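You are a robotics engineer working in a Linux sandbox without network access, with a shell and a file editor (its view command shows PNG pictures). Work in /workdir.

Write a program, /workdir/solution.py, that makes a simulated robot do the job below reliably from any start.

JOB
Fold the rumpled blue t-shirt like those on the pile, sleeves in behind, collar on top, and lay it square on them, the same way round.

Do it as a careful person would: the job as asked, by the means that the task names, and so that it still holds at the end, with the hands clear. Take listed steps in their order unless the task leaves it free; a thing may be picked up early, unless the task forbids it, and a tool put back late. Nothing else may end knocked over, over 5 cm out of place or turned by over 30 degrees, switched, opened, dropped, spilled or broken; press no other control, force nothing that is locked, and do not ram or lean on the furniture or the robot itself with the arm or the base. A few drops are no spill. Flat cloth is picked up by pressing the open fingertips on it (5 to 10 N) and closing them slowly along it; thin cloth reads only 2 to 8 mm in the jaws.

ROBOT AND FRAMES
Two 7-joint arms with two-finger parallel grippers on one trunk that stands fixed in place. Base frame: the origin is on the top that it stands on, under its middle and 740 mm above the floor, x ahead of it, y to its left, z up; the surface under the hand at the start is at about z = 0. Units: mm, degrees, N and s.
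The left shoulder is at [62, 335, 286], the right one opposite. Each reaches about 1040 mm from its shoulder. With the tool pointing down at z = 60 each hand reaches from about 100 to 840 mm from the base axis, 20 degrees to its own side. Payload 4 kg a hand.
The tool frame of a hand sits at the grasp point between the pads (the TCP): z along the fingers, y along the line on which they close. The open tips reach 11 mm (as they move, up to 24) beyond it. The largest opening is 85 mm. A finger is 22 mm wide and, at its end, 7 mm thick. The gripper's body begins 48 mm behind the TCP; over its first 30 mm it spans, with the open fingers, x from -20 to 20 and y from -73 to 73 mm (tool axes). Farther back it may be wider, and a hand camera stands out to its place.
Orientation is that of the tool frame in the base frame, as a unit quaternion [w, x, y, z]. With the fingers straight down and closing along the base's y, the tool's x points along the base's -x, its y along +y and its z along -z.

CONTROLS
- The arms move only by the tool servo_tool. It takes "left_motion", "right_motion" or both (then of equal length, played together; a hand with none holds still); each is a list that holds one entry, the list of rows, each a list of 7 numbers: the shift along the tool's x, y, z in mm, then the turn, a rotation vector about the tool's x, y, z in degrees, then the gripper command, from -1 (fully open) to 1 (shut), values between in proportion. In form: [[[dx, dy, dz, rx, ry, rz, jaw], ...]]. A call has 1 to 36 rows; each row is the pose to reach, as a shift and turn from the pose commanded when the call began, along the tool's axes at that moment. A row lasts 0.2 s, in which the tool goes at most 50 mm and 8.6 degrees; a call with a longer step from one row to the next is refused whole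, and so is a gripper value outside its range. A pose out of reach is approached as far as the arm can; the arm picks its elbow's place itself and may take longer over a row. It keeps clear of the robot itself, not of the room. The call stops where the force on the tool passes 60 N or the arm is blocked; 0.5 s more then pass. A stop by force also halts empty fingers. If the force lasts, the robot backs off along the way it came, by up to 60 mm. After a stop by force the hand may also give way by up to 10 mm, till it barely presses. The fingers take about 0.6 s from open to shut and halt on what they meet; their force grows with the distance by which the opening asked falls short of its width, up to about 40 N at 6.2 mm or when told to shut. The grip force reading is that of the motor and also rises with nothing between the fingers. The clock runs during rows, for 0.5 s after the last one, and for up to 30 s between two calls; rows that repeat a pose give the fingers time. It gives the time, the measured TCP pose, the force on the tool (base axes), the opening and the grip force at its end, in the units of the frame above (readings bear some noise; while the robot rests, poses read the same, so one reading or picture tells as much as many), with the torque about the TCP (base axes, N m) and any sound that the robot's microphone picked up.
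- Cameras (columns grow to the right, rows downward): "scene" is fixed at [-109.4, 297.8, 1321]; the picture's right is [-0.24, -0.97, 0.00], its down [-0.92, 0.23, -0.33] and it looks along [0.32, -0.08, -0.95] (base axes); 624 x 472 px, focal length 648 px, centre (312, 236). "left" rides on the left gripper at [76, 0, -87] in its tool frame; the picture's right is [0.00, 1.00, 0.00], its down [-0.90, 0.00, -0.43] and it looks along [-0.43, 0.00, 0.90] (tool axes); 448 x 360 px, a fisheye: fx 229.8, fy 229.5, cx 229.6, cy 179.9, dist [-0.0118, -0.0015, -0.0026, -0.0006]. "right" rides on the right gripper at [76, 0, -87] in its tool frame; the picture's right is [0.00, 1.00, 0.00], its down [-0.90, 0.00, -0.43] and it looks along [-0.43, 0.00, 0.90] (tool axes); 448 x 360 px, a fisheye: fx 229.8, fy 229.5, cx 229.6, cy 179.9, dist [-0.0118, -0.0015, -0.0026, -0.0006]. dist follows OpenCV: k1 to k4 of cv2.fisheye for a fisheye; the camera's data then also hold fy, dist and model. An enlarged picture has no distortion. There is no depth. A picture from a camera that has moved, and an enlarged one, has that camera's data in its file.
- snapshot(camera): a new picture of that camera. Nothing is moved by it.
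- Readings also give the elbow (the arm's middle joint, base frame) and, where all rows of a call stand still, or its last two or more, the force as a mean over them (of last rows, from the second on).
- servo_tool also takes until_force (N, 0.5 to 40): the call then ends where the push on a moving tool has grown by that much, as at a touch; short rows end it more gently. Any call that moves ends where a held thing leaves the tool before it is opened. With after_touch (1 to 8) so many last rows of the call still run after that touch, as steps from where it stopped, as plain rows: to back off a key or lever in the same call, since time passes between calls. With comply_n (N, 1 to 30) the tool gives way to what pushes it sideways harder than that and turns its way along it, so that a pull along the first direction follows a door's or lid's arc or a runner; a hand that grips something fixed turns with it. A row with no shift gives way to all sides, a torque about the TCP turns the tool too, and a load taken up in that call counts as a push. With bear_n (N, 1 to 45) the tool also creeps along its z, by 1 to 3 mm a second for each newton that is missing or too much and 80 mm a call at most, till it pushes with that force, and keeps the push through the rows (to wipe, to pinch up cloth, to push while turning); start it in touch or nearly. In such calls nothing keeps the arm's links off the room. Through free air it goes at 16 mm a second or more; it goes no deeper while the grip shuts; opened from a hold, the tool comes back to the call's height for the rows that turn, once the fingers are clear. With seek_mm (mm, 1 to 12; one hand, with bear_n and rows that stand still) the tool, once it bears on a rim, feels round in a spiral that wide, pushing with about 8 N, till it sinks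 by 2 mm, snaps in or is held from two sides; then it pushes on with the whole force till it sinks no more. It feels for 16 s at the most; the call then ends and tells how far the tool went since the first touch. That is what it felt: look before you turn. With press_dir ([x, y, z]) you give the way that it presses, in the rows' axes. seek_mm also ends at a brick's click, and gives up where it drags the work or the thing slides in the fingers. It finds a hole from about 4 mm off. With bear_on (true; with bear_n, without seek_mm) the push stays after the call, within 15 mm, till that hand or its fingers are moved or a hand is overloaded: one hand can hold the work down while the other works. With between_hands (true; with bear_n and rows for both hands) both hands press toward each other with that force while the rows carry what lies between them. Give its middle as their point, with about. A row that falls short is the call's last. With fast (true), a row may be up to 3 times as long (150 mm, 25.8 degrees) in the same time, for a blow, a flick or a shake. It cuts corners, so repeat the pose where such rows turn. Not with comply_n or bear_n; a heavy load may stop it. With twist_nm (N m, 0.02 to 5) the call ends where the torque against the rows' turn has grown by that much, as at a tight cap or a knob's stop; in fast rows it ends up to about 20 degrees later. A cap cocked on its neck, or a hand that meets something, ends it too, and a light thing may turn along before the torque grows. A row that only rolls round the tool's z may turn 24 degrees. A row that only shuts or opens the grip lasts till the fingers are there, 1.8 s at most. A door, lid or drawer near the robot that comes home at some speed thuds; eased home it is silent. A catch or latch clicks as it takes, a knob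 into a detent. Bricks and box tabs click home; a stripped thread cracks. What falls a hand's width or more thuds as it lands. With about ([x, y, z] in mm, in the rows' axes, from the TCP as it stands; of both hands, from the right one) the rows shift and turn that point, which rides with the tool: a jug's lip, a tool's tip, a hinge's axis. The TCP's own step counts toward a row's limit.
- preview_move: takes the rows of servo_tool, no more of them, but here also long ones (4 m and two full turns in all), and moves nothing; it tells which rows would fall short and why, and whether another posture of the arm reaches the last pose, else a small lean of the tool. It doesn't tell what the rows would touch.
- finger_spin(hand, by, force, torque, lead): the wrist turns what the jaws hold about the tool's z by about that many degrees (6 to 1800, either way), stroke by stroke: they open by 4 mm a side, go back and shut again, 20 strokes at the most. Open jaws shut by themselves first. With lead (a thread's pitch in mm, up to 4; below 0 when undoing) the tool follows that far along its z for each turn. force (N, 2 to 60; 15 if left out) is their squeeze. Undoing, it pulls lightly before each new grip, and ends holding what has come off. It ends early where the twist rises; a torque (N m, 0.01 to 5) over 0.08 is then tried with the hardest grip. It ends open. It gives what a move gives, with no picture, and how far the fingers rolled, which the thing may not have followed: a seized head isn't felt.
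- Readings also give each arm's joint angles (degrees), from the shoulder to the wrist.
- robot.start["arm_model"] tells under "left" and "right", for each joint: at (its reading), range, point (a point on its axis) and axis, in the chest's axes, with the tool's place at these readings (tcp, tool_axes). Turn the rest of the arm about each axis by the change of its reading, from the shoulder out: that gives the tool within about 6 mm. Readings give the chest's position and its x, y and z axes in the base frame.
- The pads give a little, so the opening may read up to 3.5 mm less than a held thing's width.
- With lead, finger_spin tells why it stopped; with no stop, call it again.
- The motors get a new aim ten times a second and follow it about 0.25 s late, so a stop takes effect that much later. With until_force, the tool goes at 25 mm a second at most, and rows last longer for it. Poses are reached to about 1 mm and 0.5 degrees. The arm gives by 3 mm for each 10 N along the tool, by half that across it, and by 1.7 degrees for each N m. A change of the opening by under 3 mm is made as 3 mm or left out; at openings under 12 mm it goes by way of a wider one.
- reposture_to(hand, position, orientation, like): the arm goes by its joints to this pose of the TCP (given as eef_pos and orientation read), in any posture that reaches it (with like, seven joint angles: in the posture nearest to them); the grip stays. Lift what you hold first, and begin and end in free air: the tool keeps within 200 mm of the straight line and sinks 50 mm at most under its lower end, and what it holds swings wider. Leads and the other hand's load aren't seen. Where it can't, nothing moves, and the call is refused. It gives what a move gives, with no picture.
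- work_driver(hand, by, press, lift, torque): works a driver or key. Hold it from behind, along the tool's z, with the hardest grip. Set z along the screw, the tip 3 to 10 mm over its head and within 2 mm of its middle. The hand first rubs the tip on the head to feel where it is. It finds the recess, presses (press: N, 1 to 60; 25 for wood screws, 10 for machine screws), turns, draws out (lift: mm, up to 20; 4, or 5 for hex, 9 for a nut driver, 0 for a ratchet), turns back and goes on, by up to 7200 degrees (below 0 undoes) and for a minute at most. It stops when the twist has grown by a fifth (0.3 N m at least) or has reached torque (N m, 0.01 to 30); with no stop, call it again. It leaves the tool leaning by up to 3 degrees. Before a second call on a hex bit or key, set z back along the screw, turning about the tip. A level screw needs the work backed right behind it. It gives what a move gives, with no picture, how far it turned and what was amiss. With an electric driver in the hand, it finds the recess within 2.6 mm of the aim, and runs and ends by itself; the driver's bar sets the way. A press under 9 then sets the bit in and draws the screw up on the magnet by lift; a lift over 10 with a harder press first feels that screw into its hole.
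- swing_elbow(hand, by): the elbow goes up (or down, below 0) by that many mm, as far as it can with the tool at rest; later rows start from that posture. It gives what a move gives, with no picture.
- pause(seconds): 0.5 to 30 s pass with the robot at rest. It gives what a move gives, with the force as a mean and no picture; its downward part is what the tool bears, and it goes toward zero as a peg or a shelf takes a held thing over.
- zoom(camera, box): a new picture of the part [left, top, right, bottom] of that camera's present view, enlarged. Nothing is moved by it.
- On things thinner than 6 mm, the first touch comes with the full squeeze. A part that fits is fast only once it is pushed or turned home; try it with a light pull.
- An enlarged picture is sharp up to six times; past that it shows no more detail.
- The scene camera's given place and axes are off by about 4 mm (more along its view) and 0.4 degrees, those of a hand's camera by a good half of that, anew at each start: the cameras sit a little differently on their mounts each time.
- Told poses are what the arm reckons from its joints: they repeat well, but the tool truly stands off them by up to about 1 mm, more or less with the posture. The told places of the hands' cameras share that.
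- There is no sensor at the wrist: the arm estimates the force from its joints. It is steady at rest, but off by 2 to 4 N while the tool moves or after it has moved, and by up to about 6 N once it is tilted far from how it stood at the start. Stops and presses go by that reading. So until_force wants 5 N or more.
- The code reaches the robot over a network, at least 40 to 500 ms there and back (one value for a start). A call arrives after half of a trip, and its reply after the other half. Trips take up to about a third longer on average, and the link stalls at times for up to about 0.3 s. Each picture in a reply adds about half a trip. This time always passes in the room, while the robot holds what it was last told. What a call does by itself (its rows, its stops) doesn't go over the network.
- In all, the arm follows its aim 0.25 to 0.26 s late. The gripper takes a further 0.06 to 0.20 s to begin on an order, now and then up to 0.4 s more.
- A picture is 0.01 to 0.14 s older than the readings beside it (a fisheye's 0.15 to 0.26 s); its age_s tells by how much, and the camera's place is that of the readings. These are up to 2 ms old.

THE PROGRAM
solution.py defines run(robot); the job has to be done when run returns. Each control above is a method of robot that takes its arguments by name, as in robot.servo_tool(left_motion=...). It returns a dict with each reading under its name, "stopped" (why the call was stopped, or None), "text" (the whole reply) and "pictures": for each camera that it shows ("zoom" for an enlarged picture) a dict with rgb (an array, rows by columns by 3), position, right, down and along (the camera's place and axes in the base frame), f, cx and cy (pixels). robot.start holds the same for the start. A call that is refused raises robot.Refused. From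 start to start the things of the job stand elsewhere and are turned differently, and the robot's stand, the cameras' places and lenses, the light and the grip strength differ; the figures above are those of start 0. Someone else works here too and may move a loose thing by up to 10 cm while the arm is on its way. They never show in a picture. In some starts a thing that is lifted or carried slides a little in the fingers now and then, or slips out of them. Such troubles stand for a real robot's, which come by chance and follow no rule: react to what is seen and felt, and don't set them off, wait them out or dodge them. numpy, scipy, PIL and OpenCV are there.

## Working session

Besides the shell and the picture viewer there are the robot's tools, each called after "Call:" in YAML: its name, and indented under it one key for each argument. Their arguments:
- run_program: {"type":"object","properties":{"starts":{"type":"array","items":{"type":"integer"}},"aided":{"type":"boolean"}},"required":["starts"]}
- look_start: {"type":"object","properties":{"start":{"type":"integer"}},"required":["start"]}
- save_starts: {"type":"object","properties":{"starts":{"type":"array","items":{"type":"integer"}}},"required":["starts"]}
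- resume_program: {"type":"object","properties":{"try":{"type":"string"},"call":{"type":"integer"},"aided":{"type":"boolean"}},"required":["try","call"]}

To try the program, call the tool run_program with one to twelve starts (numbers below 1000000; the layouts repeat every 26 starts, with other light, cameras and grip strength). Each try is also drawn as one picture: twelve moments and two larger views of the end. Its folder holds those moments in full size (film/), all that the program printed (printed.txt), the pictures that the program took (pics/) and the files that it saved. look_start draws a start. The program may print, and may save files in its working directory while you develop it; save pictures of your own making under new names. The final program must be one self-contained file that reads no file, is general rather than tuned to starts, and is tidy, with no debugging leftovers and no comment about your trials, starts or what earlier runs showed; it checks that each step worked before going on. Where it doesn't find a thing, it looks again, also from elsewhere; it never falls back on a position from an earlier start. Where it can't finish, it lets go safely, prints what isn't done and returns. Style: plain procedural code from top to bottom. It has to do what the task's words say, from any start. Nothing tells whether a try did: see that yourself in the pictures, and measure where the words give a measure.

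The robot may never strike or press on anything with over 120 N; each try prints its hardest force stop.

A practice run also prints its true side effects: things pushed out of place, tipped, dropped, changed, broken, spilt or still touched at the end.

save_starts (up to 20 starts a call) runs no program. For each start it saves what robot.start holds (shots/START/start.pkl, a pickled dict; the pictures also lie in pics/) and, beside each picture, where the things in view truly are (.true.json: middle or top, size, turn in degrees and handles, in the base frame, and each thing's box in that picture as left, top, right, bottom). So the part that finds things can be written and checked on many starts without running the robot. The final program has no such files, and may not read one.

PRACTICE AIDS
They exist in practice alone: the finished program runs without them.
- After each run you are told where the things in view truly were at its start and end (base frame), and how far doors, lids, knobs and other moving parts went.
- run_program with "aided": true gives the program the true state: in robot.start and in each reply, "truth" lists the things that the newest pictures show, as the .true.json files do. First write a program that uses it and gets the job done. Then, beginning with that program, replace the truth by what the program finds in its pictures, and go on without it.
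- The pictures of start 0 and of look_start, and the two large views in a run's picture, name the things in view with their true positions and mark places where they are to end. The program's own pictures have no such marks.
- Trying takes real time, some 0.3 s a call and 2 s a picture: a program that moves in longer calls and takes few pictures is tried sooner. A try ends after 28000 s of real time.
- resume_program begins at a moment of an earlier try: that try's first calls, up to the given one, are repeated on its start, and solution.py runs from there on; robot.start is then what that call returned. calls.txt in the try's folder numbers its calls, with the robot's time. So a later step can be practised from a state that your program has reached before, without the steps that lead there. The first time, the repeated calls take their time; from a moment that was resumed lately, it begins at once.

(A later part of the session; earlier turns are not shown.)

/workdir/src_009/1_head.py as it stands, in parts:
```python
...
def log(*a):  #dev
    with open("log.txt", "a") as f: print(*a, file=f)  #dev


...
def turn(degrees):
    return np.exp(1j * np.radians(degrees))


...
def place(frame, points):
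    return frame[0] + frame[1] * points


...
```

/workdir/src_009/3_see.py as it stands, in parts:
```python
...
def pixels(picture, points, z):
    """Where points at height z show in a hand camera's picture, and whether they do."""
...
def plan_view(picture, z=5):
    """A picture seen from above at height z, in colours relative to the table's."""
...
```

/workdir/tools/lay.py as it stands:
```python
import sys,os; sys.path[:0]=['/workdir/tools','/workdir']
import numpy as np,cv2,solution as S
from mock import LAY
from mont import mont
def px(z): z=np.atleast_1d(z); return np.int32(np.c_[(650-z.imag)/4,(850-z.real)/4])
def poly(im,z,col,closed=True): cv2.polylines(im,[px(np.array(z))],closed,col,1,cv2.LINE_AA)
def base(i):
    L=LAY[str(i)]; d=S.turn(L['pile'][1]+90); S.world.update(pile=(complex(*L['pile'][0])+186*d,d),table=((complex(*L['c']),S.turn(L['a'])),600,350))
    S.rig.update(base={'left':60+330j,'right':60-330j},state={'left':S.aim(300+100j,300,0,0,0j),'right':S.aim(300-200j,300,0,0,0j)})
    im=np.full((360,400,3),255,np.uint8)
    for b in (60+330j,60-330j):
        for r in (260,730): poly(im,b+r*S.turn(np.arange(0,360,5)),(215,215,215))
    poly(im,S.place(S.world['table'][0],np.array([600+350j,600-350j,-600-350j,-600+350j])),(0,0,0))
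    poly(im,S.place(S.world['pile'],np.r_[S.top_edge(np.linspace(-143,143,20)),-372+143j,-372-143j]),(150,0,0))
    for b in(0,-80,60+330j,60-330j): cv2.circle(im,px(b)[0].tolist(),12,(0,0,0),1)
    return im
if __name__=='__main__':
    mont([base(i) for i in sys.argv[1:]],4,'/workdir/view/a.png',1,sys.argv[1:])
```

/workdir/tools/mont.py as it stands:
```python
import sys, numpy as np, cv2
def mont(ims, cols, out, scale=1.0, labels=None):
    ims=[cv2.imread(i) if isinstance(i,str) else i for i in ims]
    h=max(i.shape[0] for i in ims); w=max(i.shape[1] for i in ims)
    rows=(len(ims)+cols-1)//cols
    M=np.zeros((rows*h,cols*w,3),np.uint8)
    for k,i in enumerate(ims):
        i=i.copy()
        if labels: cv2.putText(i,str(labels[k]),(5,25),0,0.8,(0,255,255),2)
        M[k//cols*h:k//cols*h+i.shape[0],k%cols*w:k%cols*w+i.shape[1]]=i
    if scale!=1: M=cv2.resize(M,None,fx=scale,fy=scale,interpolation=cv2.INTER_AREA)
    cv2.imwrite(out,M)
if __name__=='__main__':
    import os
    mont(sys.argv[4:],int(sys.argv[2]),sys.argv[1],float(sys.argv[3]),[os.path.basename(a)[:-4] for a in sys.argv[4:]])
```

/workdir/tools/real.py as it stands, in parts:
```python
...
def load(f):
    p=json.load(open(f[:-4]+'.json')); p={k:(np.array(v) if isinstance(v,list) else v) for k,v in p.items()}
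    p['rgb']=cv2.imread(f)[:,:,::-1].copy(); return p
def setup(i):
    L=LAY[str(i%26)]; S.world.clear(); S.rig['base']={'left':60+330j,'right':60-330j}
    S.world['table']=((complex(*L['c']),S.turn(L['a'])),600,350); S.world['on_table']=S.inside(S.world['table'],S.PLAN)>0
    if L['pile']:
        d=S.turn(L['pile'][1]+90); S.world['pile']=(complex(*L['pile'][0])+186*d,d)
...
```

View /workdir/view/a.png

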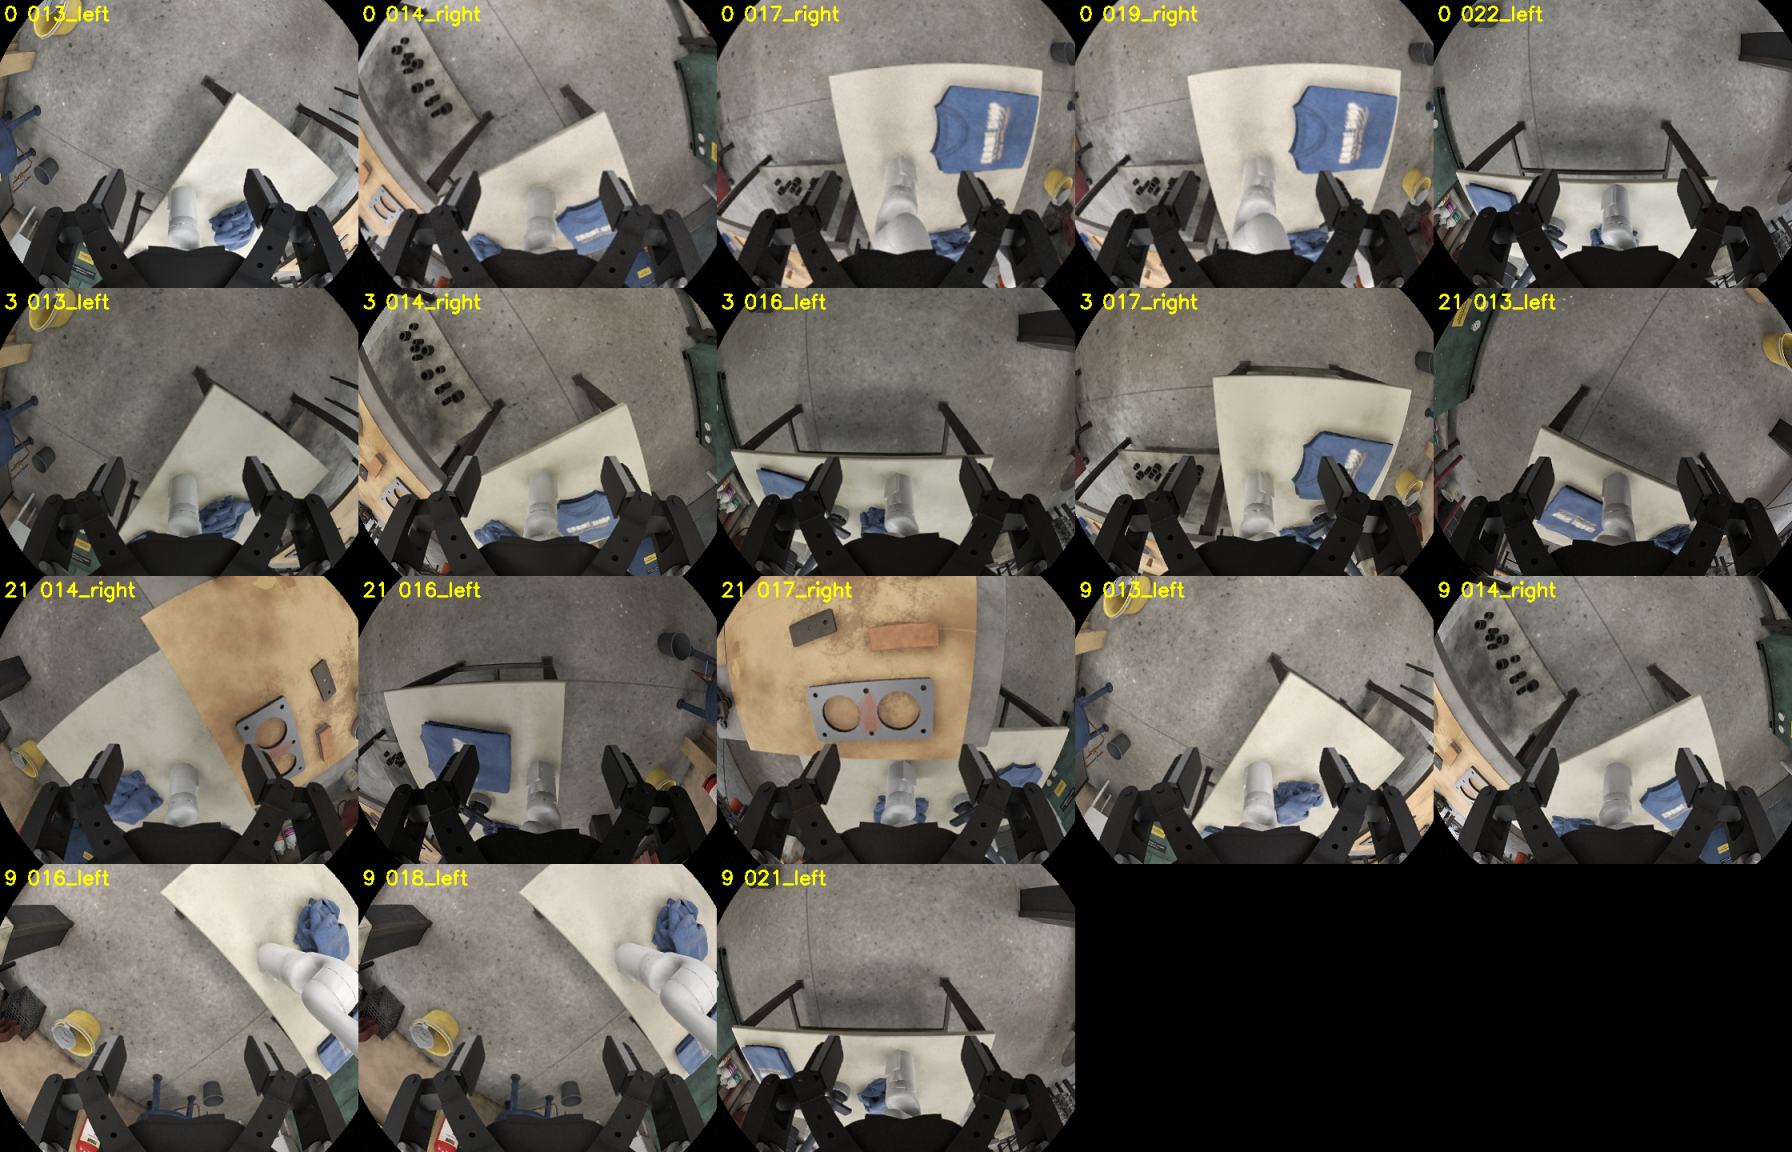

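```bash
cd /workdir; cat > /tmp/st.py <<'E'
import sys; sys.path[:0]=['/workdir/tools']
from real import *
import re,time
def pin(p,P,z):
    o=np.stack([P.real,P.imag,np.full(P.shape,z)],-1)-p['position']; d=o@p['along']
    return (p['cx']+p['f']*(o@p['right'])/d).astype(np.float32),(p['cy']+p['f']*(o@p['down'])/d).astype(np.float32)
ims=[]
for i in (15,23,24):
    d=f'/workdir/runs/010_start{i}'; m=re.findall(r'pile \[(-?\d+),(-?\d+)\]@(-?[\d.]+)',open(d+'/log.txt').read())[-1]; fr=(complex(int(m[0]),int(m[1])),S.turn(float(m[2])))
    P=S.place(fr,(240-np.arange(480))[:,None]+1j*(200-np.arange(400)))
    zs=[load(f) for f in sorted(glob.glob(d+'/pics/*zoom.png'))]; print(zs[0]['rgb'].shape)
    h='left' if i==24 else 'right'; fs=[load(f) for f in sorted(glob.glob(d+f'/pics/*{h}.png'))[-3:]]
    for ps,proj in((zs,pin),(fs,lambda p,P,z:S.pixels(p,P,z)[:2])):
        G=[np.log(p['rgb'].astype(np.float32).mean(2)+8) for p in ps]; G=[cv2.GaussianBlur(g,(0,0),0.7)-cv2.GaussianBlur(g,(0,0),4) for g in G]; G=[g/np.sqrt(cv2.GaussianBlur(g*g,(0,0),5)+1e-5) for g in G]
        Z=np.arange(-10,100,2.); C=[]
        for z in Z:
            W=np.array([cv2.remap(g,*proj(p,P,z),cv2.INTER_LINEAR) for g,p in zip(G,ps)]); C.append(cv2.GaussianBlur(W.var(0),(0,0),6)/cv2.GaussianBlur((W*W).mean(0)+1e-3,(0,0),6))
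        H=Z[np.argmin(C,0)]; print(i,np.percentile(H[130:400,90:310],[5,25,50,75,95]))
        ims+=[cv2.remap(ps[0]['rgb'][...,::-1].copy(),*proj(ps[0],P,39),cv2.INTER_CUBIC),cv2.applyColorMap(np.uint8((H+10)*2.3),cv2.COLORMAP_JET)]
mont(ims,4,'/workdir/view/a.png',1)
E
python3 /tmp/st.py
```

```text
(448, 448, 3)
15 [20. 28. 32. 34. 40.]
15 [14. 26. 30. 32. 40.]
(448, 448, 3)
23 [22. 28. 32. 34. 42.]
23 [20. 28. 32. 34. 42.]
(448, 448, 3)
24 [20. 32. 36. 38. 50.]
24 [ 0. 26. 32. 36. 56.]
```

View /workdir/view/a.png

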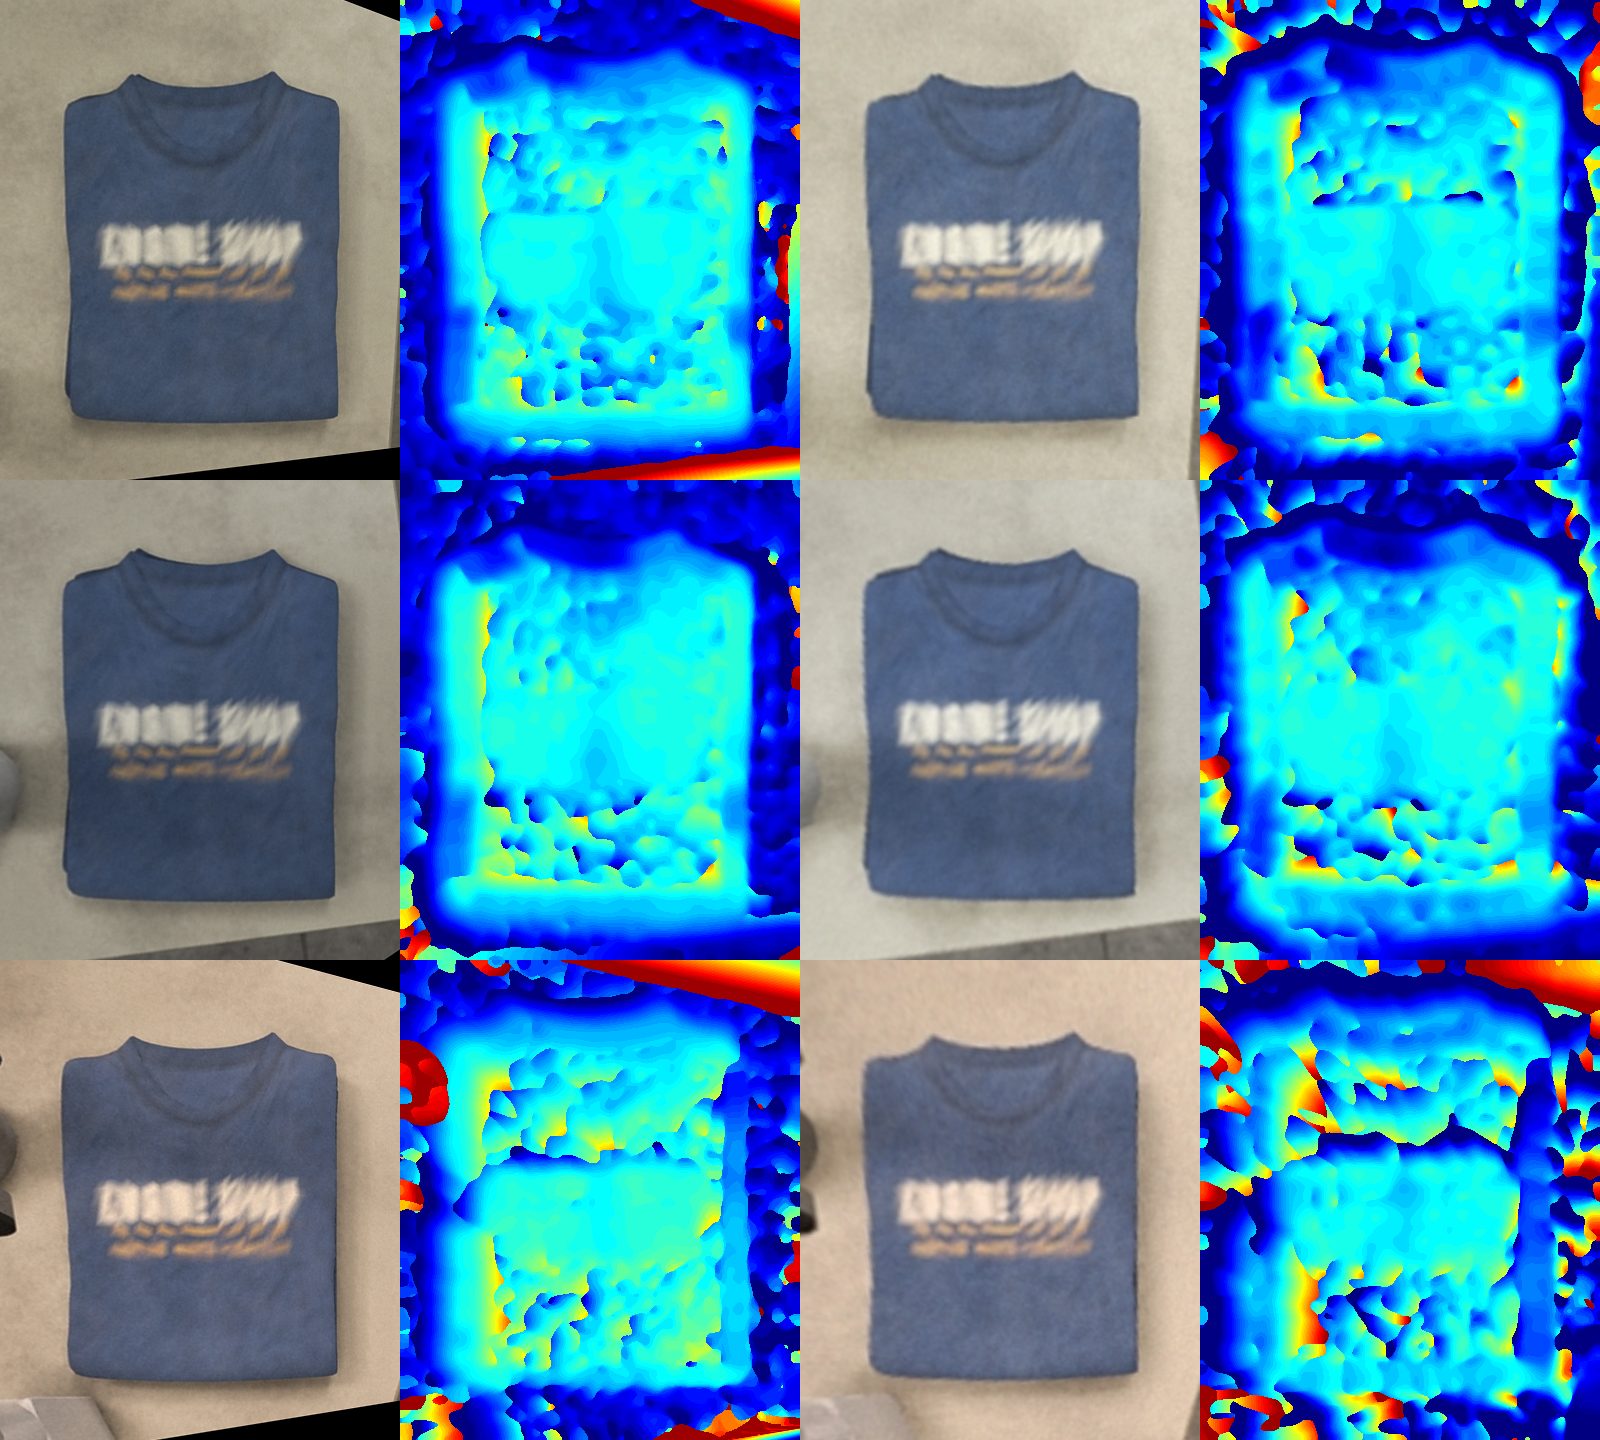

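```bash
cd /workdir; for s in 1 2 4 7 8 16 17; do echo -n "$s: "; grep -A3 '^side fold' runs/009_start$s/log.txt | grep -oE 'side fold [^ ]+ -?1 [a-z]+| o[0-9]\.[0-9]' | tr '\n' ' '; grep -A3 '^length fold' runs/009_start$s/log.txt | tail -3| grep -oE ' o[0-9]\.[0-9]' | tr '\n' ' '; echo; done
python3 - <<'E'
import sys; sys.path[:0]=['/workdir/tools']
from real import *
for i,f in ((0,'010_start0/pics/017_right'),(3,'010_start3/pics/017_right'),(21,'010_start21/pics/016_left'),(15,'010_start15/pics/020_right'),(17,'009_start17/pics/063_left'),(18,'009_start18/pics/029_left')):
    setup(i)
    try: p=load(f'/workdir/runs/{f}.png')
    except Exception as e: print(f,'?'); continue
    v=S.plan_view(p,34); m=v['cloth']; r=v['red'][m]
    print(i,m.sum(),np.round(np.percentile(r,[5,50,90,95,98,99.5]),2) if m.any() else '',v['print'].sum())
    if i==18:
        w=abs(S.PLAN-(192-131j))<70; print(np.percentile(v['red'][w],[5,50,95]),np.percentile(v['blue'][w],[5,50,95]))
        w=abs(S.PLAN-(440-330j))<40; print(np.percentile(v['red'][w],[5,50,95]),np.percentile(v['blue'][w],[5,50,95]))
E
sed -n 1,60p tools/plans.py
```

```text
1: side fold [306,45]@118.2 1 left  o6.7  o4.0  o5.1  o3.5  o4.0  o5.1 
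2: side fold [280,-9]@116.8 -1 left  o7.9  o6.5  o7.2  o3.6  o3.6  o3.6  o3.6  o3.6 
4: side fold [282,-20]@113.9 -1 left  o3.2  o2.4  o3.2  o2.4  o2.8  o3.6  o2.8  o3.2 
7: side fold [288,92]@118.7 1 left  o4.6  o4.9  o4.2  o4.6  o3.4  o5.7  o3.4  o5.3 
8: side fold [313,63]@117.5 1 left  o4.0  o2.5  o4.0  o2.5  o4.0  o3.6  o3.6  o2.9 
16: side fold [292,91]@117.2 1 left  o3.1  o2.7  o2.7  o2.4  o3.1  o3.7 
17: side fold [272,-8]@117.9 -1 left  o4.8  o3.6  o4.5  o3.1  o4.5  o3.6  o3.9  o3.1 
0 11408 [0.39 0.44 0.49 0.5  0.54 0.59] 5
3 6550 [0.27 0.48 0.51 0.52 0.53 0.57] 0
21 6547 [0.24 0.44 0.51 0.52 0.53 0.57] 0
010_start15/pics/020_right ?
17 39018 [0.34 0.4  0.57 0.86 1.08 1.15] 3360
18 293 [0.39 0.55 0.7  0.71 0.73 0.73] 88
[0.84313726 0.96470588 1.        ] [0.98823529 1.         1.        ]
[0.88235295 0.9254902  0.99607843] [0.99607843 1.         1.        ]
import sys,os; sys.path[:0]=['/workdir/tools','/workdir']
from lay import *
import time
os.chdir('/tmp'); open('log.txt','w')
shirt=np.r_[S.top_edge(np.linspace(-204,204,30)),-189+349j,-289+292j,-279+242j,-660+245j,-660-245j,-279-242j,-289-292j,-189-349j]
dbl=np.where(shirt.real<-364,-364+1j*shirt.imag,shirt)
def arrows(im,f,g,a,b,col):
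    for h in g: cv2.arrowedLine(im,px(S.place(f,g[h]+a))[0].tolist(),px(S.place(f,g[h]+b))[0].tolist(),(255,0,255) if h=='left' else (0,170,170),1,tipLength=.05)
ims=[];lab=[]
for i in sys.argv[1:]:
    t=time.time(); im=base(i); S.weigh_hands()
    r={h:S.plan_spread(350,h) for h in S.HANDS}; h=min(r,key=lambda h:r[h][0]); c,f,sd=r[h]
    sh=np.array([379j,-110+344j,-239+280j,-330+166j,-363+24j,-353-168j,-240-186j,-216-140j,-379j])
    poly(im,S.place(f,sh if sd*S.OUTWARD[h]>0 else sh.conj()),(0,0,255)); arrows(im,f,S.apart(350*sd),-S.SPREAD_RUN,0,0)
    ims.append(im); lab.append(f"{i} {h[0]} {r['left'][0]:.0f} {r['right'][0]:.0f}")
    for sg in (1,-1):
        im=base(i); g={'left':-60+165j*sg,'right':-60-165j*sg}; f,c=S.plan_flat(g); poly(im,S.place(f,shirt),(0,0,255)); arrows(im,f,g,-S.FLAT_RUN,0,0); ims.append(im); lab.append(f'{c:.0f}')
    for sg in (1,-1):
        im=base(i); g={'left':195j*sg,'right':-195j*sg}; f,c=S.plan_doubled(g); poly(im,S.place(f,dbl),(0,0,255)); arrows(im,f,g,110,-339,0); o=S.side_options(f); k=min(o,key=o.get)
        for hh,p in S.side_grips(*k).items():
            for ff in (f,S.world['pile']): cv2.circle(im,px(S.place(ff,p))[0].tolist(),4,(255,0,255) if hh=='left' else (0,170,170),-1)
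        ims.append(im); lab.append(f'{c:.0f} {o[k]:.0f}')
    print(i,round(time.time()-t,1))
mont(ims,5,'/workdir/view/a.png',0.95,lab)
```

```bash
cd /workdir; ls; ls src tools; wc -l src/*; cat mk.sh
```

```text
__pycache__
exp
mk.sh
pics
runs
shots
solution.py
src
src_009
start0
tools
view
src:
1_head.py
2_move.py
3_see.py
4_plan.py
5_job.py
6_dev.py

tools:
cloth.py
fake.py
fin.py
geo.py
kin.py
lanes.py
lay.py
layouts.json
layouts.py
lg.sh
looks.py
mock.py
mont.py
plans.py
prints.json
prints.py
prints2.py
real.py
seq.py
tails.py
yk.py
yk2.py
   89 src/1_head.py
  208 src/2_move.py
  213 src/3_see.py
  113 src/4_plan.py
  472 src/5_job.py
   20 src/6_dev.py
 1115 total
#!/bin/sh
cd /workdir; cat src/[1-6]_*.py > solution.py; python3 -m py_compile solution.py
```

```bash
cd /workdir; cat src/1_head.py src/2_move.py
```

```text
"""Fold a rumpled t-shirt like those on the pile and lay it square on them.

The shirt is shaken out by taking its lowest point from hand to hand, and laid
down so that its shoulders show. Hung from the shoulders, it is laid down
doubled to the length of the pile. Hung from one side fold, it is laid on the
pile so that both sides and sleeves end behind. A look after each step decides
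the next one.

Places on the table are complex numbers x + iy, in mm. A frame is a pair
(origin, unit direction). A shirt's frame has its origin between the two neck
points, and its direction points out of the collar.
"""
import cv2
import numpy as np
from scipy import ndimage
from scipy.spatial.transform import Rotation
import time, traceback  #dev

HANDS = ("left", "right")
OTHER = {"left": "right", "right": "left"}
OUTWARD = {"left": 1, "right": -1}

# Robot: links, fingertips past the TCP, the camera post between the arms.
SHOULDER_Z, UPPER_ARM, FOREARM, HAND, TIPS = 286, 421, 314, 334, 24
POST = -25 + 0j
LOOK_Z = 400
OPEN, NARROW, SHUT = 85, 50, 0

# Garment: its pattern, and its size when folded.
SHIRT_LENGTH, SHIRT_HALF, SLEEVE_HALF = 660, 245, 349
NECK_HALF, NECK_DIP, SHOULDER_SLOPE = 73, 25, 0.473
PRINT_DOWN, PRINT_WIDTH, PRINT_HEIGHT = 168, 196, 38
FOLD_LENGTH, FOLD_HALF, PILE_Z = 364, 142, 39

# Laying: how far the hands travel, and how far from the middle they take the waist.
SPREAD_RUN, FLAT_RUN, WAIST_GRIP = 480, 480, 195

# The plan view into which pictures are drawn.
CELL, CORNER, CELLS = 2.5, -650 - 950j, 640
PLAN = CORNER + CELL * (np.arange(CELLS)[:, None] + 1j * np.arange(CELLS))

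rig = {}
world = {}
V = {}  #dev


def log(*a):  #dev
    with open("log.txt", "a") as f: print(*a, file=f)  #dev


def ri(a):  #dev
    a = np.asarray(a)  #dev
    if np.iscomplexobj(a): a = np.stack([a.real, a.imag], -1)  #dev
    return str(np.round(a).astype(int).tolist()).replace(" ", "")  #dev


def fr(f):  #dev
    return f"{ri(f[0])}@{bearing(f[1]):.1f}"  #dev


def turn(degrees):
    return np.exp(1j * np.radians(degrees))


def bearing(vector):
    return np.degrees(np.angle(vector))


def near(angle, middle, period=360):
    """The equivalent of an angle that lies nearest to middle."""
    return middle + (angle - middle + period / 2) % period - period / 2


def over(value, limit=0):
    return np.maximum(value - limit, 0)


def place(frame, points):
    return frame[0] + frame[1] * points


def local(frame, points):
    return (points - frame[0]) / frame[1]


def mesh(along, across):
    return (np.asarray(along)[:, None] + 1j * np.asarray(across)).ravel()


# ------------------------------------------------------------------ moving
# A hand's state is [x, y, z of the shut fingertips, yaw, gap, lean x, lean y].

def aim(point=None, z=np.nan, yaw=np.nan, gap=np.nan, lean=None):
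    """A goal for a hand; what is left out stays as it is."""
    point, lean = (complex(np.nan, np.nan) if v is None else v for v in (point, lean))
    return np.array([point.real, point.imag, z, yaw, gap, lean.real, lean.imag])


def leg(goals, step=45, rows=1, paired=False):
    """One stretch of a move: mm a row, least rows, and whether cloth joins the hands."""
    return goals, step, rows, paired


def both(**goal):
    return {hand: aim(**goal) for hand in HANDS}


def spot(hand):
    return complex(*rig["state"][hand][:2])


def heading(hand, point):
    """Bearing from the arm's base, with the seam of the angle toward the post."""
    return near(bearing(point - rig["base"][hand]), 80 * OUTWARD[hand])


def least_tilt(radius, z):
    """The smallest outward tilt of the tool with which the arm gets there in comfort."""
    tilt = np.radians(np.arange(-35, 95, 0.5))
    out = radius[:, None] - HAND * np.sin(tilt)
    up = z[:, None] + HAND * np.cos(tilt) - SHOULDER_Z
    span = np.hypot(out, up)
    elbow = np.arccos(np.clip((span ** 2 - UPPER_ARM ** 2 - FOREARM ** 2) / (2 * UPPER_ARM * FOREARM), -1, 1))
    shoulder = np.arctan2(out, up) - np.arctan2(FOREARM * np.sin(elbow), UPPER_ARM + FOREARM * np.cos(elbow))
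    wrist = np.degrees(np.pi - tilt - shoulder - elbow)
    cost = over(span, 715) + over(270, span) + 5 * over(wrist, 104) + 1e-3 * abs(tilt)
    return np.degrees(tilt[np.argmin(cost, axis=1)])


def poses(hand, states):
    """TCP positions and orientations for rows of states."""
    out = states[:, 0] + 1j * states[:, 1] - rig["base"][hand]
    lean = least_tilt(abs(out), states[:, 2]) * out / abs(out) + states[:, 5] + 1j * states[:, 6]
    level = np.zeros(len(states))
    rotation = (Rotation.from_rotvec(np.c_[lean.imag, -lean.real, level], degrees=True)
                * Rotation.from_rotvec(np.c_[level, level, states[:, 3]], degrees=True)
                * Rotation.from_rotvec([np.pi, 0, 0]))
    return states[:, :3] - rotation.apply([0, 0, TIPS]), rotation


def measured(hand):
    w, x, y, z = rig["reading"][hand + "_orientation"]
    return np.array(rig["reading"][hand + "_eef_pos"], float), Rotation.from_quat([x, y, z, w])


def resync(hand):
    """Take the hand's state from its reading."""
    position, rotation = rig["sent"][hand] = measured(hand)
    state = rig["state"][hand]
    state[:3] = position + rotation.apply([0, 0, TIPS])
    x, y, z = rotation.apply([0, 0, 1])
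    lean = np.degrees(np.arccos(np.clip(-z, -1, 1))) * turn(bearing(complex(x, y)))
    upright = Rotation.from_rotvec([-lean.imag, lean.real, 0], degrees=True) * rotation
    state[3] = near(bearing(complex(*upright.apply([1, 0, 0])[:2])), state[3])
    out = spot(hand) - rig["base"][hand]
    lean -= least_tilt(np.array([abs(out)]), state[2:3])[0] * out / abs(out)
    state[5:] = lean.real, lean.imag


def keep(reply):
    rig["reading"] = {**rig["reading"], **reply}
    r = rig["reading"]; rig["n"] = rig.get("n", 0) + 1  #dev
    log(" ", rig["n"], "t", r["t"], "real %.0f" % (time.time() - rig["t0"]), r.get("stopped") or "", *[f"{h[0]}{ri(r[h + '_eef_pos'])} f{ri(r[h + '_contact_force'])} o{r[h + '_opening']} J{ri(r[h + '_joint angles'])}" for h in HANDS])  #dev
    return reply


def between(start, end, shares, paired):
    """States on the way: round each arm's base, or round the middle of a pair."""
    states = {hand: start[hand] + shares[:, None] * (end[hand] - start[hand]) for hand in start}
    for hand in start:
        a, b = complex(*start[hand][:2]), complex(*end[hand][:2])
        if paired:
            centre_a, centre_b = (complex(*(s["left"] + s["right"])[:2]) / 2 for s in (start, end))
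            middle = bearing(OUTWARD[hand] * 1j)
        else:
            centre_a = centre_b = rig["base"][hand]
            middle = 80 * OUTWARD[hand]
        a, b = a - centre_a, b - centre_b
        swing = near(bearing(b), middle) - near(bearing(a), middle)
        point = centre_a + shares * (centre_b - centre_a) + a * (1 + shares * (abs(b / a) - 1)) * turn(shares * swing)
        states[hand][:, 0], states[hand][:, 1] = point.real, point.imag
    return states


def send(paths, options):
    """Play up to 36 states a hand. Tells why the call stopped, if it did."""
    motions, ends = {}, {}
    for hand, states in paths.items():
        positions, rotations = poses(hand, states)
        position, rotation = rig["sent"][hand]
        rows = np.c_[rotation.inv().apply(positions - position),
                     (rotation.inv() * rotations).as_rotvec(degrees=True),
                     np.clip(1 - 2 * states[:, 4] / OPEN, -1, 1)]
        motions[hand + "_motion"] = [rows.tolist()]
        ends[hand] = positions[-1], rotations[-1]
    try:
        stopped = keep(rig["robot"].servo_tool(**motions, **options))["stopped"]
    except rig["robot"].Refused as refusal:
        log("REFUSED", refusal)  #dev
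        keep(rig["robot"].pause(seconds=0.5))
        stopped = str(refusal)
    for hand, (position, rotation) in ends.items():
        rig["state"][hand], rig["sent"][hand] = paths[hand][-1].copy(), (position, rotation)
        true_position, true_rotation = measured(hand)
        miss = np.linalg.norm(true_position - position)
        if stopped or "bear_n" in options or miss > 4 or (true_rotation.inv() * rotation).magnitude() > 0.025:
            if "bear_n" not in options: log("   OFF", hand, ri(true_position - position), round(np.degrees((true_rotation.inv() * rotation).magnitude()), 1), [l[:200] for l in rig["reading"]["text"].split("\n") if "row" in l])  #dev
            resync(hand)
        if miss > 60 and not stopped and "bear_n" not in options:
            stopped = "the %s arm fell short" % hand
    return stopped


def move(*legs, **options):
    """Play legs one after another. A stop raises RuntimeError, unless a touch was asked for."""
    now = {hand: rig["state"][hand] for hand in HANDS if any(hand in one[0] for one in legs)}
    fast = max(one[1] for one in legs) > 48
    paths = {hand: [] for hand in now}
    shares = np.linspace(0, 1, 61)
    for goals, step, rows, paired in legs:
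        end = {hand: np.where(np.isnan(goals.get(hand, aim())), now[hand], goals.get(hand, aim())) for hand in now}
        need = np.full(60, (rows - 1e-6) / 60)
        for hand, states in between(now, end, shares, paired).items():
            positions, rotations = poses(hand, states)
            shift = np.maximum(np.linalg.norm(np.diff(states[:, :3], axis=0), axis=1) / step,
                               np.linalg.norm(np.diff(positions, axis=0), axis=1) / (130 if fast else 47))
            twist = np.degrees((rotations[:-1].inv() * rotations[1:]).magnitude()) / (14 if fast else 7)
            need = np.maximum(need, np.maximum(shift, twist))
        total = np.r_[0, np.cumsum(need)]
        count = int(np.ceil(total[-1]))
        at_rows = np.interp(np.arange(1, count + 1) / count * total[-1], total, shares)
        for hand, states in between(now, end, at_rows, paired).items():
            paths[hand].extend(states)
        now = end
    if fast:
        options["fast"] = True
    for first in range(0, max(map(len, paths.values())), 36):
        stopped = send({hand: np.array(path[first:first + 36]) for hand, path in paths.items()}, options)
        if stopped and "until_force" in options:
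            return
        if stopped:
            raise RuntimeError(stopped)


def rest(hand):
    """The goal at which an empty hand is out of the way."""
    out = near(30 * OUTWARD[hand], 0)
    return aim(rig["base"][hand] + 340 * turn(out), LOOK_Z, out, OPEN, 0j)


def straighten(hand):
    """Bring the arm by its joints to rest, in a posture that leaves the wrist room to turn."""
    state = rest(hand)
    positions, rotations = poses(hand, state[None])
    x, y, z, w = rotations[0].as_quat().tolist()
    keep(rig["robot"].reposture_to(hand=hand, position=positions[0].tolist(), orientation=[w, x, y, z],
                                   like=[-OUTWARD[hand] * float(state[3]), 5, 0, 85, 0, 90, 0]))
    rig["state"][hand] = state
    resync(hand)


def holds(hand):
    return rig["state"][hand][4] == SHUT and rig["reading"][hand + "_opening"] > 0.5


def check_hold(*hands):
    for hand in hands:
        if not holds(hand):
            raise RuntimeError("the %s hand has lost the shirt" % hand)


def pinch(points, closings, floor=0, spin=None, gap=NARROW, shifts=None):
    """Press open fingertips on the cloth at points, and shut them along closings.

    spin is the turn relative to its arm that each hand has ahead of it.
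    """
    above = {}
    for hand, point in points.items():
        ahead = spin[hand] if spin else 0
        above[hand] = aim(point, 240, near(bearing(closings[hand]) + 90, heading(hand, point) - ahead / 2, 180), gap, 0j)
    move(leg(above, 100), leg({hand: aim(z=floor + 55) for hand in points}, 70),
         leg({hand: aim(z=floor + 16) for hand in points}, 30), leg({hand: aim(z=floor + 3) for hand in points}, 10))
    shifts = shifts or {}
    try:
        move(leg({hand: aim() for hand in points}, rows=2),
             leg({hand: aim(spot(hand) + 0.6 * shifts.get(hand, 0), gap=20) for hand in points}, rows=3),
             leg({hand: aim(spot(hand) + shifts.get(hand, 0), gap=SHUT) for hand in points}), bear_n=7)
    except RuntimeError:
        move(leg({hand: aim(gap=SHUT) for hand in points}))
    check_hold(*points)


def letting_go(hands, gap=40):
    """Legs that open the hands and lift them off the cloth."""
    return leg({hand: aim(gap=gap) for hand in hands}, rows=2), leg({hand: aim(z=190) for hand in hands}, 45)
```

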